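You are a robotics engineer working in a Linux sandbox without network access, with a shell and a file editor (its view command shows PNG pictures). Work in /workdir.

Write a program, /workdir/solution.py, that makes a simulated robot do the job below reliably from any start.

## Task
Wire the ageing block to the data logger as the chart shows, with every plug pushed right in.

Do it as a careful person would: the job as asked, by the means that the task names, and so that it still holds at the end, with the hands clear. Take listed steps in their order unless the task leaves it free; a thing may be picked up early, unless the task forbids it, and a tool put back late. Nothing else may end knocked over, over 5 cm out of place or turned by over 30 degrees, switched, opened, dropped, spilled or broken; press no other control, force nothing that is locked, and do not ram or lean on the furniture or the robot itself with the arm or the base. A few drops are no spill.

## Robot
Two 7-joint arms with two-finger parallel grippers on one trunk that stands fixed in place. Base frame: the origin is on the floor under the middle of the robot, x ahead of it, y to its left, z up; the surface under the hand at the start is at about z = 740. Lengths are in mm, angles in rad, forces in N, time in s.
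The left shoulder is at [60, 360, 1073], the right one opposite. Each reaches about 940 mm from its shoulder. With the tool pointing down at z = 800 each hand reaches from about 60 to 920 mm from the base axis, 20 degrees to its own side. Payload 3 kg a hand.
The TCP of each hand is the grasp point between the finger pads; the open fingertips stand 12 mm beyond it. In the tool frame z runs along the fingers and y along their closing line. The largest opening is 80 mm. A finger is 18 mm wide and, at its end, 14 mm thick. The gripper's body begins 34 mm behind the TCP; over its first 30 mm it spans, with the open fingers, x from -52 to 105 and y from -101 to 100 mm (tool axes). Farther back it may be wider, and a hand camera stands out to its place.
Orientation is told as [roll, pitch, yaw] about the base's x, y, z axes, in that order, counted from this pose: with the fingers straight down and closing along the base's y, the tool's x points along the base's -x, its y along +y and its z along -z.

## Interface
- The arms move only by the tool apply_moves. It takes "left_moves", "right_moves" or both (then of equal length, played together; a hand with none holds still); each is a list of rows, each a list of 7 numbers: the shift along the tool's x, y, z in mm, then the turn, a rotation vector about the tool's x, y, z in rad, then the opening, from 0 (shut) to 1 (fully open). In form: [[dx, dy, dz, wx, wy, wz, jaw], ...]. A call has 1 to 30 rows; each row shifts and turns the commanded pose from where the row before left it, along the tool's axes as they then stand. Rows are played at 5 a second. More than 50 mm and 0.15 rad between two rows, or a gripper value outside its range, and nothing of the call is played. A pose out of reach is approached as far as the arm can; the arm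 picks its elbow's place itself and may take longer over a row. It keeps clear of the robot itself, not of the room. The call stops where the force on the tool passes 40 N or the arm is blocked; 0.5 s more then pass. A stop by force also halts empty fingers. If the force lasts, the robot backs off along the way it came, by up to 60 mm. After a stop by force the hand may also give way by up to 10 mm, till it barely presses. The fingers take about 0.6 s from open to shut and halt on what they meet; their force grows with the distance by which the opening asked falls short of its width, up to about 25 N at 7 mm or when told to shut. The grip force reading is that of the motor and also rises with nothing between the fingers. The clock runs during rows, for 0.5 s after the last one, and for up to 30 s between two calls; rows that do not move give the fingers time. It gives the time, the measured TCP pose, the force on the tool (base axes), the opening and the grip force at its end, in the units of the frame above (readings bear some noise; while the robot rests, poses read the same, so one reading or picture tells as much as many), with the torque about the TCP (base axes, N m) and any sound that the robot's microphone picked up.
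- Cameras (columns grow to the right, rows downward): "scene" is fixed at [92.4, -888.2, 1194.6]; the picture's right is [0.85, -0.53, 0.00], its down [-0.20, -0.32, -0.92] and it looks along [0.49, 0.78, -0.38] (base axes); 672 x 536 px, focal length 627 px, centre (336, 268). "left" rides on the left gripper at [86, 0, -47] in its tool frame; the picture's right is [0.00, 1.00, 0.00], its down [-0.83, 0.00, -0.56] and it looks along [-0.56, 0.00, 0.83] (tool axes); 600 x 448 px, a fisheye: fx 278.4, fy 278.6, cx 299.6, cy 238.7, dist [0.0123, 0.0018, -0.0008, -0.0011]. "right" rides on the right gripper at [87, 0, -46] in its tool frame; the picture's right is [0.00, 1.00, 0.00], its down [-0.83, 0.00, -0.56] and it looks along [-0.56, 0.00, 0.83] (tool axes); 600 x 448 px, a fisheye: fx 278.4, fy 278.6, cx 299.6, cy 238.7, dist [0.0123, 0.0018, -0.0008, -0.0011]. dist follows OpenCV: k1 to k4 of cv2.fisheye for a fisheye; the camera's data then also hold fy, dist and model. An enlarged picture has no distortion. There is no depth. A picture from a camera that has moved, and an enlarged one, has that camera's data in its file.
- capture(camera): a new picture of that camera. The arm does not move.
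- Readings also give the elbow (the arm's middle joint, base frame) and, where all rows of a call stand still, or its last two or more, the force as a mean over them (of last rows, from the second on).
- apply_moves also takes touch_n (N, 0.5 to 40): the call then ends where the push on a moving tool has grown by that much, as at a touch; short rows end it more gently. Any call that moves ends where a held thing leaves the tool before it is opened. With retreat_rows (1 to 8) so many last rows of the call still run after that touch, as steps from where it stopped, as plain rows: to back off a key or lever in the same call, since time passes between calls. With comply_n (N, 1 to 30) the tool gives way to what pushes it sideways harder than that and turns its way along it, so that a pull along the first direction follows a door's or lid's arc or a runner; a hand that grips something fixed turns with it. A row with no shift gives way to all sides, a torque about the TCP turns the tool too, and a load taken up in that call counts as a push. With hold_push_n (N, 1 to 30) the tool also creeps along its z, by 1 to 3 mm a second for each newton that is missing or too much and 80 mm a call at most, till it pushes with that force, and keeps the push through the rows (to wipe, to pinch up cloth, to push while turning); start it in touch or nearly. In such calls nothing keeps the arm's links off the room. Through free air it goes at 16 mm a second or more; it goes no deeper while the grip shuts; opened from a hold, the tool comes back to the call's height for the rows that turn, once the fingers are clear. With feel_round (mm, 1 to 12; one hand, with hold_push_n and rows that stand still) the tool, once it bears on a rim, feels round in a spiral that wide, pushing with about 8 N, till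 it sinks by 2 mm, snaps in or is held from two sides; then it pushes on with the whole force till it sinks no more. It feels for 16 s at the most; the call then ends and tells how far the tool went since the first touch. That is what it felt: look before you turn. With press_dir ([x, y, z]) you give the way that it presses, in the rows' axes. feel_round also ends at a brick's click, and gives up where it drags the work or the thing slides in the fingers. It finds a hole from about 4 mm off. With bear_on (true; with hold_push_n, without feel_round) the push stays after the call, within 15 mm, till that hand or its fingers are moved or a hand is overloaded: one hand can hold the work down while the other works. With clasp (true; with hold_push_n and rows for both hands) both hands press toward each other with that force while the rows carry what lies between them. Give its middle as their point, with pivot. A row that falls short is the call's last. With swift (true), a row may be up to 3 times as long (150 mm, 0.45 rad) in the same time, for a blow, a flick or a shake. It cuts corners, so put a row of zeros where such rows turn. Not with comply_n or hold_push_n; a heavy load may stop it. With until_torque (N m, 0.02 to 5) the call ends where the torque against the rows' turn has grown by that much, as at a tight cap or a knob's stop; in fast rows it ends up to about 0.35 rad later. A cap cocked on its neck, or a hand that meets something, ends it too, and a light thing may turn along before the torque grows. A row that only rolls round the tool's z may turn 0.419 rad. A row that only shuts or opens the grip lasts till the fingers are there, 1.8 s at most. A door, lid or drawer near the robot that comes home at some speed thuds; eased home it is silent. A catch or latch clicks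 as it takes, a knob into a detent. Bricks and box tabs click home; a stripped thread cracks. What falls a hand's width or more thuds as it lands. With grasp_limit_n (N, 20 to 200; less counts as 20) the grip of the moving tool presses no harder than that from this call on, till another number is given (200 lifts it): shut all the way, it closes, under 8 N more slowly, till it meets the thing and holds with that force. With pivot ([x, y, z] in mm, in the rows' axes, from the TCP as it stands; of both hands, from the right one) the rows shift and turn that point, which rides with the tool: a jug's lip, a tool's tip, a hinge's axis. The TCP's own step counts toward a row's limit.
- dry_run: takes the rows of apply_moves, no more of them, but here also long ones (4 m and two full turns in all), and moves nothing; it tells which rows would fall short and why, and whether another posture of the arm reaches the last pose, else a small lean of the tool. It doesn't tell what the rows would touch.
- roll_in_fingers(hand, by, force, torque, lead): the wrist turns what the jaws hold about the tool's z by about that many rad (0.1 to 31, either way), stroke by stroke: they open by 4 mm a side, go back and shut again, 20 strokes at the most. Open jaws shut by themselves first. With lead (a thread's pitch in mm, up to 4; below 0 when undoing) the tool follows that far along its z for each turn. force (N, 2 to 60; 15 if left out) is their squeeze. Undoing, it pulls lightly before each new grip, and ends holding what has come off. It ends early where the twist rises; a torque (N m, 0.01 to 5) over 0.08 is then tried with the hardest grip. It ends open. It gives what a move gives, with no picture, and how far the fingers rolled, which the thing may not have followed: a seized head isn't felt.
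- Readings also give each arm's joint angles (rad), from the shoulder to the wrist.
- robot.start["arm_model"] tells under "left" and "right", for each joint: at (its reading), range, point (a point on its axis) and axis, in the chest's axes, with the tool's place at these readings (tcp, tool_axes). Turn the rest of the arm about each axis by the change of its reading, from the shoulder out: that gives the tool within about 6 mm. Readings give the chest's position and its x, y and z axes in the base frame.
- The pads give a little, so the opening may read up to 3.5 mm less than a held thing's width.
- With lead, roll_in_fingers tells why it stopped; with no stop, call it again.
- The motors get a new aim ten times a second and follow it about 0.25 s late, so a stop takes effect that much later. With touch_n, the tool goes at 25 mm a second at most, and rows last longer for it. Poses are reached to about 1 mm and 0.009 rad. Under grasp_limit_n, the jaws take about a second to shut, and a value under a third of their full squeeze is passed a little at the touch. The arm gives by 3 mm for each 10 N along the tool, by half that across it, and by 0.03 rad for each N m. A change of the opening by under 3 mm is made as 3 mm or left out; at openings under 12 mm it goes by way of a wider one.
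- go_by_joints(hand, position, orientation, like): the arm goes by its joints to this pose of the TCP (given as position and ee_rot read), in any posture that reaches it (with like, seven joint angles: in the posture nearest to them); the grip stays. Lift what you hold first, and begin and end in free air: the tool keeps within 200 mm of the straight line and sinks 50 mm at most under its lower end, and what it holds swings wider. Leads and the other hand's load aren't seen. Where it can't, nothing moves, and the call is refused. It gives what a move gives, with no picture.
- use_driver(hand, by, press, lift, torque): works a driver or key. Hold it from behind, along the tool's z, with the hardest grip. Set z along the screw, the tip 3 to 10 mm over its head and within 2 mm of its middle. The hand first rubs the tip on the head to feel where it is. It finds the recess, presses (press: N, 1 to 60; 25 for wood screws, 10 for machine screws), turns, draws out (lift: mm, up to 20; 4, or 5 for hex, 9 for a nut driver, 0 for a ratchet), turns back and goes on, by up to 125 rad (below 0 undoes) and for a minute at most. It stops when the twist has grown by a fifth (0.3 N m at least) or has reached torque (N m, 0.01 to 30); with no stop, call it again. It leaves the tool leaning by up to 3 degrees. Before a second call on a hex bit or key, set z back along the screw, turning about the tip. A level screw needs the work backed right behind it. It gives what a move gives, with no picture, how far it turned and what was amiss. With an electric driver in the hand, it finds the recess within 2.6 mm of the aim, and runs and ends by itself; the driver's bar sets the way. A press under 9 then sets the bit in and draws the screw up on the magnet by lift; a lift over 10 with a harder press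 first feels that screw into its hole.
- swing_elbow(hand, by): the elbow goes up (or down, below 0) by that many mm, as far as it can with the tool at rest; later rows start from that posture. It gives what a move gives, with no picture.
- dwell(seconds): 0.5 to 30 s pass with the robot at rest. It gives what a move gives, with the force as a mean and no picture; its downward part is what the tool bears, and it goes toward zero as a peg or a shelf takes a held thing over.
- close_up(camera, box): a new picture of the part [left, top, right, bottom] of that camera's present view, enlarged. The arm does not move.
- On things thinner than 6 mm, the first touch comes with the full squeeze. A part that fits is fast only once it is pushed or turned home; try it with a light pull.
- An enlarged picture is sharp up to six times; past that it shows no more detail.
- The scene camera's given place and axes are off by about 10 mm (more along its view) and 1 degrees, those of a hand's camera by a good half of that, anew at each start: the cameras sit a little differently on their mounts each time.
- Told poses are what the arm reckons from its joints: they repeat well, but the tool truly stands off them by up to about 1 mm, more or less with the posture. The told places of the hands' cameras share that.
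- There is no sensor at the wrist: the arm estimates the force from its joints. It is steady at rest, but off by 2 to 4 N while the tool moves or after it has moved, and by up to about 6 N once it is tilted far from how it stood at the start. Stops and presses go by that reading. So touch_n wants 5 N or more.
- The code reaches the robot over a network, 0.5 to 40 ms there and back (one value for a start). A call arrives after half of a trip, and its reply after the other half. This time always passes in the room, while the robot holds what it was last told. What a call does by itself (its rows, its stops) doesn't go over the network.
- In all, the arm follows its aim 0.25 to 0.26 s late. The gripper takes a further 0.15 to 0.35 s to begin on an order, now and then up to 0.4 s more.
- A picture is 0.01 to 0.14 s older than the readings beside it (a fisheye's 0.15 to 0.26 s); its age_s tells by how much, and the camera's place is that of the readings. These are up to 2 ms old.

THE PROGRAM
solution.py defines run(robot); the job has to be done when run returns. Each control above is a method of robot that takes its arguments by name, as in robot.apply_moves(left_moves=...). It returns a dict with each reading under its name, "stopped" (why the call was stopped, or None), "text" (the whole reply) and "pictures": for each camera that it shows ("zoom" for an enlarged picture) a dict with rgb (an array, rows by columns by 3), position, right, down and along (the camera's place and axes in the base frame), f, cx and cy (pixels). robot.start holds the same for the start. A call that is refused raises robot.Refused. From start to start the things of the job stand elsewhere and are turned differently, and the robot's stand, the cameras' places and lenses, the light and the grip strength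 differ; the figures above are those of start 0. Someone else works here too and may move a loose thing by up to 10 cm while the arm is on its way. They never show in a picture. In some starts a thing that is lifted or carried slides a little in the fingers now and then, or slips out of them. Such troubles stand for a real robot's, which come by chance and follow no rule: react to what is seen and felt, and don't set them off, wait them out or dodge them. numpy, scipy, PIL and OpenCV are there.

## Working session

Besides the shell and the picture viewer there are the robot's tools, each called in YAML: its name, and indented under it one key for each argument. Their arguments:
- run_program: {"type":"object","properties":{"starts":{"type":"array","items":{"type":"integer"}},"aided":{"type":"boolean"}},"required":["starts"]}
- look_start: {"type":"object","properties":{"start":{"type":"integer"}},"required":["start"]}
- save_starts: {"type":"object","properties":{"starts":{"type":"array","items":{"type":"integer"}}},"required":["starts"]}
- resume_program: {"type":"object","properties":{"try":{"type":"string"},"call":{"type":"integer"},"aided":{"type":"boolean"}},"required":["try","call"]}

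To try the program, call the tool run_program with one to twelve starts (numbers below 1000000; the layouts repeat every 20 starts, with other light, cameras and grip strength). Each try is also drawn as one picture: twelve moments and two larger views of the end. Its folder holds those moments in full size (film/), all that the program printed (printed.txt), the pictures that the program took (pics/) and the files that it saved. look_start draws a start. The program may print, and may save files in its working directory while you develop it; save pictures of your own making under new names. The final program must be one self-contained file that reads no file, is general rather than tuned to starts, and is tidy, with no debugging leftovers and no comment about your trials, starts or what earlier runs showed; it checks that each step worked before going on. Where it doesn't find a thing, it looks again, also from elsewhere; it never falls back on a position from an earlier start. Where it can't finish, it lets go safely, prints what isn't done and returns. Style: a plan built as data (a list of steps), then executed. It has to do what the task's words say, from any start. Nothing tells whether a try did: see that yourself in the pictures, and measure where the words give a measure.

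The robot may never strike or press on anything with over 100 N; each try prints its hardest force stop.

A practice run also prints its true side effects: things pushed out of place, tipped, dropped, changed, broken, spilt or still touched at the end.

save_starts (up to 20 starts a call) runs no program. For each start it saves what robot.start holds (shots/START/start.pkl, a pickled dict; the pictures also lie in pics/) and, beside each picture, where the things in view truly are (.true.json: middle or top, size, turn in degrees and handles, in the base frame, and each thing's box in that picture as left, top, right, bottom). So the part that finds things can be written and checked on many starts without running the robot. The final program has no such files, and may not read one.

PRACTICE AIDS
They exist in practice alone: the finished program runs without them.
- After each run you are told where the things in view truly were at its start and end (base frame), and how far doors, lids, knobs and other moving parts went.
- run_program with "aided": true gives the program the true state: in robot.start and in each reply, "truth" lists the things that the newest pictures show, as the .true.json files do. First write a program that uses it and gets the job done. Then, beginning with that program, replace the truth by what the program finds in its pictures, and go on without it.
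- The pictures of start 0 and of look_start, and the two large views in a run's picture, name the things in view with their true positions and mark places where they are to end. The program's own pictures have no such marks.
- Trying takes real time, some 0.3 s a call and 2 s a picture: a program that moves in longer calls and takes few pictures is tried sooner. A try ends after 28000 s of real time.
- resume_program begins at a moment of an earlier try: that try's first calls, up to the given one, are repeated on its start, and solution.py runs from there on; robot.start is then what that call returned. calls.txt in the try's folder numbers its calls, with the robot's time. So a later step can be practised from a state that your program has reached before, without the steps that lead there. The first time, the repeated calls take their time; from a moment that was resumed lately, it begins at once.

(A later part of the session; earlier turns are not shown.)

resume_program:
  try: "022_start10"
  call: 34
  aided: true

```text
start 10: the program ran to its end; ended at 215 s after 66 calls; force stops 0; side effects: tc red b is still touched; picture: runs/028_start10/film.png
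truly, at the start (base frame, mm): red lead middle [432.0, -389.0, 742.0]; red plug middle [560.0, -343.0, 746.0], turned -71.0 degrees; red plug middle [577.0, -390.0, 746.0], turned -71.0 degrees; yellow lead middle [397.0, 279.0, 743.0]; yellow plug middle [503.0, 371.0, 746.0], turned -58.0 degrees; yellow plug middle [529.0, 328.0, 747.0], turned -58.0 degrees; green lead middle [393.0, 29.0, 742.0]; green plug middle [474.0, -86.0, 746.0], turned -155.0 degrees; green plug middle [429.0, -107.0, 746.0], turned -155.0 degrees; blue lead middle [426.0, 273.0, 745.0]; blue plug middle [568.0, 276.0, 746.0], turned -93.0 degrees; blue plug middle [558.0, 225.0, 746.0], turned -96.0 degrees; black lead middle [354.0, -451.0, 740.0]; black plug middle [495.0, -440.0, 746.0], turned -96.0 degrees; black plug middle [490.0, -490.0, 746.0], turned -96.0 degrees; ageing block middle [640.0, 47.0, 800.0], turned -94.0 degrees
truly, at the end (base frame, mm): red lead middle [453.0, -216.0, 745.0]; red plug middle [487.0, -362.0, 746.0], turned -155.0 degrees; red plug middle [568.0, -186.0, 776.0], turned -92.0 degrees; yellow lead middle [397.0, 279.0, 743.0]; yellow plug middle [503.0, 371.0, 746.0], turned -58.0 degrees; yellow plug middle [529.0, 328.0, 747.0], turned -58.0 degrees; green lead middle [393.0, 29.0, 742.0]; green plug middle [474.0, -86.0, 746.0], turned -155.0 degrees; green plug middle [429.0, -107.0, 746.0], turned -155.0 degrees; blue lead middle [426.0, 273.0, 745.0]; blue plug middle [568.0, 276.0, 746.0], turned -93.0 degrees; blue plug middle [558.0, 225.0, 746.0], turned -96.0 degrees; black plug middle [494.0, -440.0, 746.0], turned -96.0 degrees; black plug middle [490.0, -490.0, 746.0], turned -96.0 degrees; data logger middle [671.0, -186.0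, 790.0], turned -92.0 degrees; ageing block middle [640.0, 47.0, 800.0], turned -94.0 degrees
```

```bash
cd /workdir && ./lg 028_start10 1 120 200 | grep -v "capture\|dry" | cut -c1-150
```

```text
#35  go_by_joints 
time_s: 60.0
left_position: [371.3,469.9,1019.9]
left_ee_rot: [0.003,-0.002,-0.002]
left_force: [-0.4,0.9,-0.7]
left_ft_torque: [-0.07,-0.23,-0.11]
left_gripper_width: 80.0
left_grip_force: 0.2
left_joint angles: [-2.251,1.367,2.084,2.705,-1.025,1.592,0.513]
left_elbow: [-73.9,639.1,1176.9]
right_position: [554.3,-436.0,973.4]
right_ee_rot: [-0.005,0.257,0.0]
right_force: [1.8,0.9,0.8]
right_ft_torque: [-0.09,0.21,0.13]
right_gripper_width: 80.0
right_grip_force: 0.0
right_joint angles: [1.169,0.564,-1.417,2.122,0.506,1.248,-0.536]
right_elbow: [205.0,-226.9,133
#37 find_plugs/map_round r 5 [567.8,-343.5,973.8] [0,15,0] F [1.6,-0.9,0.1] w 80.0  
  > pick right (([ 572.8,-391.2, 746.5]),19)
#39 pick r 8 [566.4,-394.4,841.4] [0,-20,19] F [-1.4,1.8,-0.1] w 28.8  
#41 pick r 5 [566.6,-393.7,780.9] [0,-20,19] F [1.0,-2.1,0.7] w 28.8  
#42 pick r 6 [566.4,-393.4,756.0] [0,-20,19] F [0.7,0.1,1.2] w 28.8  
#43 pick/set_opening r 5 [566.3,-393.4,755.9] [0,-20,19] F [0.7,0.1,1.2] w 21.2  
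#44 carry r 22 [480.4,-179.3,865.5] [0,-20,-2] F [1.6,-0.8,0.3] w 20.8  
  > held [ 1.7 -0.4 -2. ] 26
#46  r 3 [480.5,-179.5,850.0] [0,-20,-3] F [1.9,0.1,0.7] w 20.8  
  > held [ 1.7  0.  -1.3] 26
#48  r 5 [505.3,-180.9,791.4] [0,-25,-2] F [-0.4,0.3,0.3] w 20.8  
#49  r 4 [520.2,-180.5,791.3] [0,-25,-2] F [-1.4,0.3,-0.9] w 20.8  
#50 feel_for_hole r 2 [529.6,-177.6,796.3] [0,-25,-2] F [-7.7,2.0,-0.7] w 20.8  
DL 5 11.046690922332722
#51  r 3 [529.9,-177.7,796.2] [0,-25,-2] F [-17.6,0.8,0.6] w 20.8  
    T [ 0.   0.1 -0. ]
#52  r 2 [534.3,-177.8,796.8] [0,-25,-2] F [-17.5,1.6,-0.1] w 20.8  
    T [-0.1  0.2 -0. ]
#53  r 2 [538.2,-177.8,796.4] [0,-25,-2] F [-14.1,4.3,-0.7] w 20.8  
    T [-0.2 -0.1 -0.1]
#54  r 2 [539.4,-178.0,796.7] [0,-25,-2] F [-15.9,1.3,0.4] w 20.8  
    T [-0.  -0.2 -0. ]
  > held [1.5 0.3 1. ] 41
([([552.0,-178.0,788.0],-92.0,131),([633.0,-184.0,790.0],-93.0,0)],'TRUEGAP',[8.2])
#56  r 7 [503.4,-178.4,795.5] [0,-25,-2] F [-1.1,-0.8,0.0] w 20.8  
#57  r 5 [482.3,-180.5,849.8] [0,-20,-2] F [0.2,-0.2,-0.4] w 20.8  
  > held [ 0.6 -0.1 -0.2] 36
#59  r 5 [517.0,-178.5,798.0] [0,-15,-3] F [1.1,1.4,0.3] w 20.8  
#60  r 4 [531.0,-179.4,798.3] [0,-15,-3] F [-0.6,0.8,-0.9] w 20.8  
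#61 feel_for_hole r 2 [538.3,-181.2,803.9] [0,-15,-3] F [-7.1,3.4,0.2] w 20.8  
DL -5 11.151753442837048
#62  r 3 [539.2,-181.9,803.5] [0,-15,-3] F [-16.0,2.8,2.1] w 20.8  
    T [-0.   0.   0.1]
#63  r 2 [543.7,-182.4,803.8] [-1,-15,-3] F [-15.9,0.1,0.1] w 20.8  
    T [0.  0.  0.1]
#64  r 2 [545.6,-182.1,803.9] [0,-15,-3] F [-15.5,-0.6,0.4] w 20.8  
    T [-0.  0.  0.]
#65  r 2 [547.8,-181.6,803.8] [0,-15,-3] F [-16.2,0.6,0.5] w 20.8  
    T [0.  0.1 0.1]
  > held [ 0.2 -0.2 -1.2] 32
([([559.0,-182.0,793.0],-93.0,122),([642.0,-185.0,790.0],-93.0,0)],'TRUEGAP',[10.0])
#67  r 7 [512.6,-180.0,804.3] [0,-15,-3] F [-0.9,0.0,-0.5] w 20.8  
#68  r 5 [492.1,-177.3,850.5] [0,-20,-3] F [0.5,-1.8,-1.0] w 20.8  
  > held [ 1.  -0.1  0.1] 37
#70  r 5 [525.0,-178.8,789.4] [0,-29,-3] F [-1.1,-0.2,0.6] w 20.8  
#71  r 4 [538.8,-179.5,788.6] [0,-29,-3] F [-2.0,-0.9,-1.2] w 20.8  
#72 feel_for_hole r 2 [549.8,-181.7,794.6] [0,-29,-3] F [-9.4,4.4,0.4] w 20.8  
DL 9 9.11753341977633
#73  r 3 [551.4,-182.1,794.5] [0,-29,-3] F [-14.1,2.0,0.5] w 20.8  
    T [-0.1 -0.1  0.1]
#74  r 2 [554.6,-183.0,794.5] [0,-29,-3] F [-14.9,1.9,1.1] w 20.8  
    T [-0.1 -0.1  0.1]
#75  r 2 [556.7,-182.9,794.5] [0,-29,-3] F [-14.9,0.8,2.3] w 20.8  
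    T [-0.   0.   0.1]
#76  r 2 [559.9,-182.2,794.4] [0,-29,-3] F [-14.9,-0.3,2.3] w 20.8  
    T [-0.   0.   0.1]
  > held [ 2.5 -0.1  2.5] 48
([([573.0,-183.0,787.0],-93.0,138),([652.0,-185.0,790.0],-93.0,0)],'TRUEGAP',[6.0])
#78  r 7 [525.2,-181.2,794.9] [0,-29,-3] F [0.5,0.3,-0.8] w 20.8  
#79  r 6 [501.1,-179.0,850.0] [1,-20,-3] F [-1.1,-0.3,0.3] w 20.8  
  > held [ 1.   0.2 -0.4] 39
#81  r 5 [537.5,-180.1,800.6] [0,-11,-3] F [-1.3,-0.2,-0.4] w 20.8  
#82  r 4 [551.3,-180.5,800.4] [0,-11,-3] F [-0.9,-0.6,-1.6] w 20.8  
#83 feel_for_hole r 2 [557.6,-181.5,805.7] [0,-11,-3] F [-5.3,2.4,-0.9] w 20.8  
DL -9 11.17808372027882
#84  r 3 [558.1,-182.1,805.6] [0,-11,-2] F [-15.6,1.5,0.3] w 20.8  
    T [0.1 0.1 0.1]
#85  r 2 [562.2,-182.5,805.9] [0,-10,-3] F [-15.6,0.5,0.8] w 20.8  
    T [-0.   0.1  0. ]
#86  r 2 [566.1,-183.3,805.1] [0,-11,-3] F [-13.2,0.5,-0.2] w 20.8  
    T [-0.1  0.2  0. ]
#87  r 2 [567.0,-182.8,805.1] [0,-11,-3] F [-13.4,0.0,0.3] w 20.8  
    T [-0.1  0.2 -0. ]
  > held [-0.9  0.1 -1.8] 30
([([577.0,-183.0,794.0],-93.0,120),([661.0,-186.0,790.0],-92.0,0)],'TRUEGAP',[11.1])
#89  r 7 [533.0,-180.9,806.9] [0,-11,-3] F [-0.1,-1.0,0.3] w 20.8  
#90  r 5 [510.2,-178.2,850.5] [0,-20,-3] F [-0.3,0.1,-0.2] w 20.8  
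  > held [ 1.8 -0.2 -2.1] 43
#92  r 5 [541.8,-181.5,785.8] [0,-33,-3] F [0.2,1.2,-0.4] w 20.8  
#93  r 4 [556.3,-182.3,786.4] [0,-33,-3] F [0.2,0.8,-1.4] w 20.8  
#94 feel_for_hole r 2 [577.3,-186.6,782.1] [1,-33,-3] F [-10.8,-2.8,5.2] w 20.8  
DL 13 -0.6394763544444473
#95  r 3 [578.5,-185.7,781.3] [0,-33,-3] F [-15.6,-1.6,3.1] w 20.8  
    T [ 0.  -0.1  0.2]
#96  r 2 [580.9,-185.5,781.4] [0,-33,-3] F [-18.3,-1.5,3.7] w 20.8  
    T [ 0.1 -0.1  0.2]
#97  r 2 [585.5,-186.1,781.8] [0,-33,-2] F [-16.4,1.1,2.3] w 20.8  
    T [-0.1 -0.1  0.1]
#98  r 2 [586.8,-186.3,782.0] [0,-33,-2] F [-15.9,1.6,2.5] w 20.8  
```

```bash
cd /workdir; ls; wc -l src/*.py; cat src/a_base.py src/e_hand.py
```

```text
__pycache__
aid1.py
ba0.py
cam.py
core.py
data
devlib.py
devrun.py
dv.py
lay.py
lg
mont.py
obs.pkl
ov.py
pics
rec.py
rp.py
runs
shots
sm
solution.py
src
src_old1
start0
t1.py
t10.py
t11.py
t12.py
t13.py
t14.py
t15.py
t16.py
t2.py
t3.py
t4.py
t5.py
t6.py
t7.py
t8.py
t9.py
v
x0.npy
zooms.pkl
  218 src/a_base.py
  171 src/b_boxes.py
   83 src/c_chart.py
  176 src/d_leads.py
  155 src/e_hand.py
  207 src/f_bench.py
  328 src/g_wiring.py
 1338 total
"""Wire the ageing block to the data logger as the wiring chart shows.

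Lengths are in mm and angles in degrees unless a name says otherwise.  A heading
is a direction on the table: 0 is straight ahead of the robot, 90 to its left.
"""
from dataclasses import dataclass, replace
from itertools import islice, product

import cv2
import numpy as np
from scipy.optimize import least_squares
from scipy.spatial.transform import Rotation

TABLE = 740.0
UP = np.array([0.0, 0.0, 1.0])

# Each lead's colour as a share of the table top's red, green and blue.
COLOURS = {"red": (0.98, 0.31, 0.28), "yellow": (1.52, 1.18, 0.32), "green": (0.29, 0.68, 0.41),
           "blue": (0.34, 0.64, 1.13), "black": (0.26, 0.25, 0.26)}

BOX_WIDTH, BOX_DEPTH, BOX_HEIGHT = 210.0, 120.0, 100.0
SOCKET_HEIGHT, SOCKET_PITCH = 45.0, 40.0

PLUG_LENGTH, PLUG_WIDTH, PLUG_HEIGHT = 34.0, 22.0, 13.0
PIN_LENGTH, RELIEF_LENGTH = 15.0, 7.0

PAD_THICKNESS = 8.45
PAD_TIP_EDGE = np.array([8.5, 0.0, 11.5])  # the pads' edge that the camera sees, tool frame


class Trouble(Exception):
    """A step did not work; the message says what was seen or felt."""


# ---------------------------------------------------------------- geometry

def ahead(heading):
    return np.array([np.cos(np.radians(heading)), np.sin(np.radians(heading)), 0.0])


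def leftward(heading):
    return ahead(heading + 90.0)


def bearing(vector):
    return float(np.degrees(np.arctan2(vector[1], vector[0])))


def wrap(angle):
    return (angle + 180.0) % 360.0 - 180.0


def at_height(point, height):
    """The point that lies `height` above the table, over `point`."""
    return np.array([point[0], point[1], TABLE + height])


def body_axes(heading, pitch=0.0):
    """Columns: forward, left and up of a thing whose nose is raised by `pitch`."""
    angles = np.stack(np.broadcast_arrays(heading, -np.asarray(pitch)), axis=-1)
    return Rotation.from_euler("ZY", angles, degrees=True).as_matrix()


def tool_axes(yaw, lean):
    """Fingers down, tipped toward `yaw` by `lean`; the camera trails behind them."""
    return body_axes(yaw, lean) @ np.diag([-1.0, 1.0, -1.0])


def yaw_of(axes):
    return wrap(bearing(axes[:, 1]) - 90.0)


def lean_of(axes):
    return float(np.degrees(np.arctan2(axes[:, 2] @ ahead(yaw_of(axes)), -axes[2, 2])))


@dataclass
class Solid:
    """A cuboid: its centre, its axes as columns and its half sizes along them."""
    centre: np.ndarray
    axes: np.ndarray
    half: np.ndarray

    @classmethod
    def spanning(cls, origin, axes, low, high):
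        low, high = np.array(low, float), np.array(high, float)
        return cls(origin + axes @ (low + high) / 2, axes, (high - low) / 2)

    def corners(self, margin=0.0):
        return self.centre + np.array(list(product((-1, 1), repeat=3))) * (self.half + margin) @ self.axes.T


def least_gap(ours, theirs):
    """The smallest gap between two sets of cuboids; negative where they overlap."""
    (centre_a, axes_a, half_a), (centre_b, axes_b, half_b) = (
        [np.array([getattr(solid, part) for solid in solids]) for part in ("centre", "axes", "half")]
        for solids in zip(*product(ours, theirs)))
    rows_a, rows_b = axes_a.transpose(0, 2, 1), axes_b.transpose(0, 2, 1)
    crossed = np.cross(rows_a[:, :, None], rows_b[:, None]).reshape(-1, 9, 3)
    lines = np.concatenate([rows_a, rows_b, crossed], axis=1)
    apart = (np.abs(lines @ (centre_a - centre_b)[..., None]) - np.abs(lines @ axes_a) @ half_a[..., None]
             - np.abs(lines @ axes_b) @ half_b[..., None])[..., 0]
    length = np.linalg.norm(lines, axis=-1)
    return float(np.where(length > 1e-3, apart / np.maximum(length, 1e-3), -np.inf).max(axis=1).min())


# ---------------------------------------------------------------- pictures

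class View:
    """A picture with its camera.

    `tool` is the hand's position and axes at the time.  `mount` tells how the camera differs
    from its told data: a shift, a turn and a change of focal length.
    """

    def __init__(self, picture, tool=None, mount=np.zeros(7)):
        self.picture, self.tool = picture, tool
        self.rgb = picture["rgb"]
        told = np.array([picture[name] for name in ("right", "down", "along")], float)
        self.position = np.array(picture["position"], float) + mount[:3] @ told
        self.axes = Rotation.from_rotvec(mount[3:6]).as_matrix() @ told
        self.axes[:2] *= 1.0 + mount[6]
        self.focal = np.array([picture["f"], picture.get("fy", picture["f"])])
        self.centre = np.array([picture["cx"], picture["cy"]]) - 0.5
        self.bend = [*picture["dist"][::-1], 1.0] if picture.get("model") == "fisheye" else None

    def remounted(self, mount):
        return View(self.picture, self.tool, mount)

    def project(self, points):
        local = (np.asarray(points, float) - self.position) @ self.axes.T
        if self.bend is None:
            gain = 1.0 / np.maximum(local[..., 2], 1e-3)
        else:
            radius = np.hypot(local[..., 0], local[..., 1]) + 1e-9
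            angle = np.arctan2(radius, local[..., 2])
            gain = angle * np.polyval(self.bend, angle ** 2) / radius
        return self.centre + self.focal * local[..., :2] * gain[..., None]

    def shows(self, points):
        """Which points fall inside the picture."""
        pixels = self.project(points)
        inside = ((pixels > 1) & (pixels < np.array(self.rgb.shape[1::-1]) - 2)).all(-1)
        return inside & (np.linalg.norm((pixels - self.centre) / self.focal, axis=-1) < 1.03
                         if self.bend else True)

    def sample(self, points, image=None):
        """The picture, or an image made from it, at a two-dimensional array of points."""
        image = self.rgb if image is None else image
        return cv2.remap(image.astype(np.float32), self.project(points).astype(np.float32), None, cv2.INTER_LINEAR)

    def covered(self, solids):
        """An image that is 1 where the cuboids stand."""
        image, shares = np.zeros(self.rgb.shape[:2], np.uint8), np.linspace(0, 1, 7)[:, None, None, None]
        for solid in solids:
            corners = solid.corners(2.0)
            points = shares * corners[:, None] + (1 - shares) * corners
            if ((points - self.position) @ self.axes[2]).min() > 0:
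                cv2.fillConvexPoly(image, cv2.convexHull(np.int32(self.project(points).reshape(-1, 2))), 1)
        return image

    def miss(self, point, pixel):
        """How far, in mm across the line of sight, `point` is from where it was seen."""
        distance = np.linalg.norm(np.asarray(point) - self.position, axis=-1)
        return (self.project(point) - pixel) / self.focal * distance[..., None]


def grid(middle, across, down, width, height, scale):
    """The points of a flat rectangle, `scale` of them to the mm, as rows by columns."""
    columns, rows = (
        (np.arange(count) - (count - 1) / 2) / scale
        for count in (round(width * scale), round(height * scale)))
    return middle + columns[None, :, None] * across + rows[:, None, None] * down


def grey(image):
    return image.mean(axis=-1, dtype=np.float32)


def best_match(image, template):
    """(score, offset): where `template` fits best, in pixels from the image's middle."""
    checks = np.indices(image.shape).sum(axis=0) % 2  # keeps blank areas from scoring by chance
    scores = cv2.matchTemplate(image + checks.astype(np.float32), template, cv2.TM_CCOEFF_NORMED)
    _, score, _, (column, row) = cv2.minMaxLoc(scores)
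    if not (0 < row < scores.shape[0] - 1 and 0 < column < scores.shape[1] - 1):
        return 0.0, np.zeros(2)
    peak = [index + vertex(*line) for index, line in (
        (column, scores[row, column - 1:column + 2]), (row, scores[row - 1:row + 2, column]))]
    return score, peak - (np.array(scores.shape[::-1]) - 1) / 2


def vertex(before, peak, after):
    """Where a parabola through three samples peaks, counted from the middle one."""
    return 0.5 * (before - after) / np.minimum(before - 2 * peak + after, -1e-9)


def spot(view, point, across, down, template, scale, reach):
    """(score, point): where a flat pattern is, on its plane and within `reach` of `point`."""
    width, height = np.array(template.shape[::-1]) / scale + 2 * reach
    image = grey(view.sample(grid(point, across, down, width, height, scale)))
    score, (right, below) = best_match(image, template)
    return score, point + (right * across + below * down) / scale


def sweep(view, pattern, scale, planes, margins):
    """(score, point, heading): the plane, of (point, heading, down) ones, that shows `pattern` best."""
    best = (0.0, None, 0.0)
    for point, heading, down in planes:
        score, seen = spot(view, point, -leftward(heading), down, pattern, scale, np.array(margins))
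        if score > best[0]:
            best = (score, seen, heading)
    return best


def shrunk(image, factor):
    return cv2.resize(image.astype(np.float32), None, fx=factor, fy=factor, interpolation=cv2.INTER_AREA)


# ---------------------------------------------------------------- the hands

FULL_OPENING = 80.0
ARM_SPAN = 700.0        # shoulder to wrist, a little short of stretched
WRIST_MIDDLE, WRIST_TURN = 43.0, 142.0
ROW_TURN = 7.5

# The gripper as cuboids in the tool frame: palm, front box, camera and wrist.
HAND_PARTS = [((-21, -103, -118), (21, 103, -37)), ((-53, -18, -88), (-21, 18, -42)),
              ((21, -18, -90), (113, 18, -52)), ((-55, -55, -330), (55, 55, -118))]


@dataclass
class Pose:
    position: np.ndarray
    yaw: float = 0.0
    lean: float = 0.0

    @property
    def axes(self):
        return tool_axes(self.yaw, self.lean)

    def shifted(self, shift):
        return replace(self, position=self.position + shift)

    def at(self, height):
        return replace(self, position=at_height(self.position, height))

    def steps_to(self, goal, stride, turn=ROW_TURN):
        """Evenly spaced poses up to `goal`, itself included."""
        way, yaw, lean = goal.position - self.position, goal.yaw - self.yaw, goal.lean - self.lean
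        count = int(np.ceil(max(np.linalg.norm(way) / stride, np.hypot(yaw, lean) / turn, 1e-6)))
        return [Pose(self.position + way * part, self.yaw + yaw * part, self.lean + lean * part)
                for part in np.arange(1, count + 1) / count]

    def solids(self, opening):
        """The room that the gripper takes up at this pose."""
        tips, knuckles = opening / 2 + 14, opening / 2 + 27
        parts = HAND_PARTS + [((-9, -tips, -5), (9, tips, 12)), ((-11, -knuckles, -37), (11, knuckles, -14))]
        axes = self.axes
        return [Solid.spanning(self.position, axes, low, high) for low, high in parts]


class Hand:
    """One arm with its gripper and camera."""

    def __init__(self, robot, name):
        self.robot, self.name = robot, name
        self.side = 1.0 if name == "left" else -1.0
        self.mount = np.zeros(7)
        self.shade = None       # the table's colour to this camera
        self.opening = FULL_OPENING
        self.reply = robot.start
        self.aim = self.tool
        self.yaw = 0.0
        camera, (position, axes) = View(robot.start["pictures"][name]), self.tool
        self.tool_from_camera = camera.axes @ (position - camera.position), camera.axes @ axes

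    def reading(self, name):
        return np.array(self.reply[f"{self.name}_{name}"], float)

    @property
    def tool(self):
        turn = Rotation.from_euler("xyz", self.reading("ee_rot")).as_matrix()
        return self.reading("position"), turn @ tool_axes(0, 0)

    @property
    def width(self):
        return float(self.reading("gripper_width"))

    @property
    def pose(self):
        position, axes = self.aim
        return Pose(position, self.yaw + wrap(yaw_of(axes) - self.yaw), lean_of(axes))

    @property
    def home(self):
        return Pose(at_height((370, 470 * self.side), 280))

    def fitted(self, pose):
        """The pose with the yaw that the wrist can take; None if it is out of the arm's reach."""
        along = pose.axes[:, 2]
        way = pose.position - 207 * along - [60, 360 * self.side, 1073]
        span = np.hypot(way @ along, np.linalg.norm(np.cross(way, along)) - 88)
        middle = bearing(way) - WRIST_MIDDLE * self.side
        turn = wrap(pose.yaw - middle)
        return replace(pose, yaw=middle + turn) if 215 < span < ARM_SPAN and abs(turn) < WRIST_TURN else None

    def rows(self, poses):
        (position, axes), rows = self.aim, []
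        for pose in poses:
            turn = Rotation.from_matrix(axes.T @ pose.axes).as_rotvec()
            rows.append([*map(float, [*axes.T @ (pose.position - position), *turn]), self.opening / FULL_OPENING])
            position, axes = pose.position, pose.axes
        return {f"{self.name}_moves": rows}

    def path(self, stations, *strides):
        legs = zip([self.pose, *stations], stations)
        return [pose for here, there in legs for pose in here.steps_to(there, *strides)]

    def manages(self, stations):
        """Whether the arm could go through the poses from where it is."""
        return "every row is in reach" in self.robot.dry_run(**self.rows(self.path(stations, 1000, 80)))["text"]

    def feel(self, *stations, stride=40.0, opening=None, settle=0, **options):
        """Go through the poses; returns why the arm stopped early, or None."""
        if opening is not None:
            self.opening = float(opening)
        poses = self.path(stations, stride) + [stations[-1]] * settle
        for first in range(0, len(poses), 30):
            batch = poses[first:first + 30]
            self.reply = self.robot.apply_moves(**self.rows(batch), **options)
            position, axes = self.tool
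            self.yaw = min(batch[::-1], key=lambda pose: np.linalg.norm(pose.position - position)
                           + 100 * np.linalg.norm(pose.axes - axes)).yaw
            lag, twist = batch[-1].position - position, Rotation.from_matrix(axes.T @ batch[-1].axes).as_rotvec()
            if self.reply["stopped"] or np.linalg.norm(lag) > 15 or np.linalg.norm(twist) > 0.1:
                self.aim = position, axes
                return self.reply["stopped"] or "it fell short"
            self.aim = position + lag / 2, axes @ Rotation.from_rotvec(twist / 2).as_matrix()
        return None

    def move(self, *stations, **options):
        stopped = self.feel(*stations, **options)
        if stopped:
            raise Trouble(f"the {self.name} arm stopped: {stopped}")

    def feel_for_hole(self, way):
        """Press lightly along `way`, and feel round till what is held sinks in."""
        self.reply = self.robot.apply_moves(**self.rows([self.pose] * 2), hold_push_n=10, feel_round=12,
                                            press_dir=(way @ self.aim[1]).tolist())
        self.aim = self.tool

    def heard(self, sound):
        return sound in self.reply.get("heard", "")

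    def set_opening(self, opening):
        self.move(self.pose, opening=opening, settle=4)

    def fingers(self):
        position, axes = self.tool
        return [Solid(position + axes @ [0, side * (self.width / 2 + 14), -14], axes, np.array([11, 15, 26]))
                for side in (-1, 1)]

    def look(self, box=None):
        """A picture from the hand's camera, or an enlarged one of the part `box` of it."""
        if box is None:
            picture = self.robot.capture(camera=self.name)["pictures"][self.name]
        else:
            picture = self.robot.close_up(camera=self.name, box=box)["pictures"]["zoom"]
        camera = View(picture)
        offset, turn = self.tool_from_camera
        return View(picture, (camera.position + offset @ camera.axes, camera.axes.T @ turn), self.mount)
```

```bash
cd /workdir; cat src/f_bench.py; cat devrun.py
```

```text
# ---------------------------------------------------------------- the bench

SAFE_HEIGHT = 165.0     # the fingers pass over both boxes


class Bench:
    """What is known about the bench, and the skills that work on it."""

    def __init__(self, robot):
        self.hands = {name: Hand(robot, name) for name in ("left", "right")}
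        self.block = Box("ageing block", "ABCDE", (160, 105, 30), clutter=21.0)
        self.logger = Box("data logger", "12345", (60, 160, 25))
        self.chart = None
        self.wiring = {}        # colour: (cell, channel)
        self.plugged = {}       # socket: colour
        self.lying = {}         # colour: its loose plugs, where they were last seen
        self.logger_start = None

    @property
    def boxes(self):
        return self.block, self.logger

    def box_of(self, socket):
        return self.block if socket in self.block.sockets else self.logger

    def seat(self, socket, colour=None, gap=0.0):
        return self.box_of(socket).seat(socket, colour, gap)

    def remember(self, box):
        box = box.placed(*box.middle[:2], box.heading)
        if box.name == self.block.name:
            self.block = box
            return
        if self.logger_start and np.linalg.norm(box.centre - self.logger.centre) > 35:
            self.logger_start = box     # farther than a nudge takes it: someone has given it a new place
        self.logger = box

    # ------------------------------------------------------------ getting about

    def obstacles(self):
        solids = [solid for thing in (*self.boxes, self.chart)
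                  if thing is not None and thing.middle is not None for solid in thing.solids()]
        return solids + [self.seat(socket, colour).solid() for socket, colour in self.plugged.items()]

    def clearance(self, poses, opening):
        obstacles = self.obstacles()
        return min(least_gap(pose.solids(opening), obstacles) for pose in poses) if obstacles else np.inf

    def route(self, hand, goal):
        """The stations to `goal`: straight if that is clear, else over the top of everything."""
        here = hand.pose
        raised = [pose.at(max(pose.position[2] - TABLE, SAFE_HEIGHT)) for pose in (here, goal)]
        drawn_back = [pose.shifted([-100, 0, 0]) for pose in raised]
        routes = [[goal], [*raised, goal], [raised[0], *drawn_back, raised[1], goal]]
        enough = min(15.0, self.clearance([here, goal], FULL_OPENING) - 0.5)
        margins = (self.clearance(hand.path(route, 20), FULL_OPENING) for route in routes)
        return next((route for route, margin in zip(routes, margins) if margin >= enough), routes[-1])

    def other(self, hand):
        return self.hands["right" if hand.name == "left" else "left"]

    def park(self, hand):
        if np.linalg.norm(hand.pose.position - hand.home.position) > 20:
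            hand.move(*self.route(hand, hand.home))

    def travel(self, hand, goal, **options):
        self.park(self.other(hand))
        hand.move(*self.route(hand, goal), **options)

    def manages(self, hand, first, *rest):
        """Whether a hand could travel to a pose and go on through others."""
        self.park(self.other(hand))
        return hand.manages([*self.route(hand, first), *rest])

    def look_from(self, hand, pose, box=None, **options):
        self.travel(hand, pose, settle=2, **options)
        return hand.look(box)

    def facing(self, box):
        """A pose from which the camera sees a box's whole face, clear of the fingers."""
        return Pose(at_height(box.middle - 130 * ahead(box.heading), 150), box.heading, 38)

    # ------------------------------------------------------------ the survey

    def find_boxes(self, hand):
        for x, y, height in ((420, 0, 210), (380, 80, 250), (380, -120, 250), (500, 0, 270)):
            view = self.look_from(hand, Pose(at_height((x, y), height), 0, 32))
            found = [search_box(box, view) for box in self.boxes]
            if None not in found:
                for box in found:
                    self.remember(box)
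                return view
        raise Trouble("the ageing block and the data logger were not both found")

    def find_pads(self, hand):
        for x, y, lean in ((460, 480, -25), (420, 420, -35), (520, 540, -30), (480, 300, -40)):
            view = self.look_from(hand, Pose(at_height((x, y * hand.side), 260), 0, lean), opening=FULL_OPENING)
            pads = pad_corners(view, hand.width)
            if pads:
                mount, _, _ = fit_mount(view, pads, [], [])
                if np.linalg.norm(mount[:3]) < 45 and np.linalg.norm(mount[3:6]) < np.radians(3):
                    hand.mount = mount
                    return view, pads
        raise Trouble(f"the {hand.name} camera does not show the finger pads")

    def calibrate(self, name):
        """Work out how a hand's camera sits, from its own pads and from both socket rows."""
        hand = self.hands[name]
        pad_view, pads = self.find_pads(hand)
        hand.shade = table_shade(pad_view)
        views = [self.find_boxes(hand)]
        between = (self.block.middle + self.logger.middle) / 2
        poses = [Pose(at_height(between - [50, 0, 0], 190), -25 * hand.side, 8), *map(self.facing, self.boxes)]
        views += [self.look_from(hand, pose) for pose in poses]
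        boxes = [replace(box, face=None) for box in self.boxes]
        for reach in (12.0, 4.0):
            views = [view.remounted(hand.mount) for view in views]
            seen = [(view, [sightings(box, view, reach) for box in boxes]) for view in views]
            hand.mount, boxes, error = fit_mount(pad_view, pads, seen, boxes)
        if error > 0.7:
            raise Trouble(f"the {name} camera's pictures disagree by {error:.1f} mm")
        for box, view in zip(boxes, views[-2:]):
            view = view.remounted(hand.mount)
            box = refine_box(box, view, least=5)
            if box is None:
                raise Trouble("a socket row was not where it had just been seen")
            box.learn_face(view)
            self.remember(box)
        self.logger_start = self.logger_start or self.logger

    def study_chart(self):
        hand = self.hands["right"]
        near = (self.block.centre + self.logger.centre) / 2 + [220, 0, 0]
        for back, side, height in ((470, 0, 310), (520, -80, 290), (420, 80, 340)):
            stand = at_height((max(near[0] - back, 400), near[1] + side), height)
            view = self.look_from(hand, Pose(stand, 0, 55), box=[130, 100, 470, 354])
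            self.chart = find_chart(view, near)
            self.wiring = self.chart and read_chart(self.chart, view, self.boxes)
            if self.wiring:
                print("chart:", ", ".join(f"{cell}-{colour}-{channel}" for colour, (cell, channel) in self.wiring.items()))
                return
        raise Trouble("the chart could not be read")

    def note_boxes(self, view, wanted):
        """Bring the boxes' places up to date from a picture; returns the wanted one as seen, or None."""
        found = refine_box(wanted, view) or search_box(wanted, view)
        if found:
            self.remember(found)
        return found

    def relocate(self, hand, box):
        if not self.note_boxes(self.look_from(hand, self.facing(box)), box):
            self.find_boxes(hand)

    def overhead(self, hand, point, height):
        """A pose from which the hand's camera looks down on a point from `height`; None if there is none."""
        for back in (0.2, 0.45, 0.7, 1.0):
            pose = Pose(np.zeros(3), 0.0, np.degrees(np.arctan(back)) - 26)
            pose = pose.shifted(at_height(point, height) - [back * height, 0, 0] - pose.axes @ [87, 0, -46])
            if hand.fitted(pose) and self.clearance([pose], FULL_OPENING) > 20 and self.manages(hand, pose):
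                return pose
        return None

    def hand_for(self, point):
        return self.hands["left" if point[1] > 0 else "right"]

    def map_round(self, point):
        """A map of the table round a point; None if no camera gets there."""
        hand = self.hand_for(point)
        pose = self.overhead(hand, point, 300.0)
        if pose is None:
            return None
        view = self.look_from(hand, pose, opening=FULL_OPENING)
        return TableMap(view, hand.shade, self.obstacles() + hand.fingers(), 380)

    @property
    def forecourt(self):
        """The middle of the free table in front of the boxes."""
        return (self.block.middle + self.logger.middle) / 2 - [130, 0, 0]

    def lookouts(self):
        """Points to look down on, which between them cover the table."""
        return [self.forecourt + [forward, left, 0] for forward, left in (
            (100, 370), (100, -370), (0, 0), (300, 330), (300, -330), (-40, 200), (-40, -200), (100, 560), (100, -560))]

    def survey_leads(self):
        for point in self.lookouts():
            table = self.map_round(point)
            for colour in self.wiring if table else ():
                plugs = table.plugs(colour)
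                if len(plugs) > len(self.lying.get(colour, ())):
                    self.lying[colour] = plugs
            if self.lying.keys() == self.wiring.keys():
                return

    def find_plugs(self, colour):
        """(map, plugs): a lead's loose plugs, seen from close above."""
        points = [plug.centre for plug in self.lying.get(colour, ())] + self.lookouts()
        for _ in range(len(points) + 6):
            table = self.map_round(points.pop(0)) if points else None
            plugs = table.plugs(colour) if table else []
            near = [plug for plug in plugs if np.linalg.norm((plug.centre - table.view.position)[:2]) < 260]
            if near:
                self.lying[colour] = plugs
                return table, near
            points[:0] = [plug.centre for plug in plugs[:1]]
        raise Trouble(f"no loose {colour} plug was found")
"""dev driver"""
import sys,time; sys.path.insert(0,'/workdir')
from rec import *
import core
from core import *
np.set_printoptions(precision=1,suppress=True)
def LL(*a): L(*[round(float(x),2) if isinstance(x,(float,np.floating)) else x for x in a])
core.L=LL
def P(*a): L('!!',*a)
core.print=P
def trace(name):
    f=getattr(Wirer,name)
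    def g(s,*a,**k):
        LL('  >',name,*[x.name if isinstance(x,Hand) else (x.centre,round(float(x.heading))) if isinstance(x,Plug) else (x.position,round(float(x.yaw)),x.lean) if isinstance(x,Pose) else x if isinstance(x,str) else '' for x in a])
        return f(s,*a,**k)
    setattr(Wirer,name,g)
for n in('pick','pull','put_down','nudge'): trace(n)
_ffh=Hand.feel_for_hole
def ffh(h,way):
    _ffh(h,way)
Hand.feel_for_hole=ffh
_look=Hand.look
def look(h,box=None):
    v=_look(h,box)
    if h.opening==0 and h.width>15:
        for t in h.robot.truth:
            if 'plug' in t['name'] and np.linalg.norm(np.array(t['centre'])-v.tool[0])<30:
                A=body_axes(yaw_of(v.tool[1])); LL('  > held',(np.array(t['centre'])-v.tool[0])@A-[11,0,-9.7],t['tilt']-90)
    return v
Hand.look=look
def dev(robot,resume=None,stop=99,tries=3):
    r=Rec(robot); t0=time.time()
    if resume: b=restore(r,*resume); k0=resume[1]
    else:
        b=Wirer(r); k0=0
        for s in SURVEY:
            if not attempt(b,s): return
        b.steps=wiring_steps(b)+[('inspect',),('withdraw',)]; L(b.steps)
    for k,s in enumerate(b.steps):
        if k<k0: continue
        if k>=stop: break
        checkpoint(b,r,k); L('==',s)
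        if not attempt(b,s,tries): P('FAILED',s); break
    P('plugged',''.join(sorted(b.plugged)),'strayed',round(b.strayed(b.logger)),'real',round(time.time()-t0),'cpu',round(time.process_time()))
    print(len(b.plugged))
```

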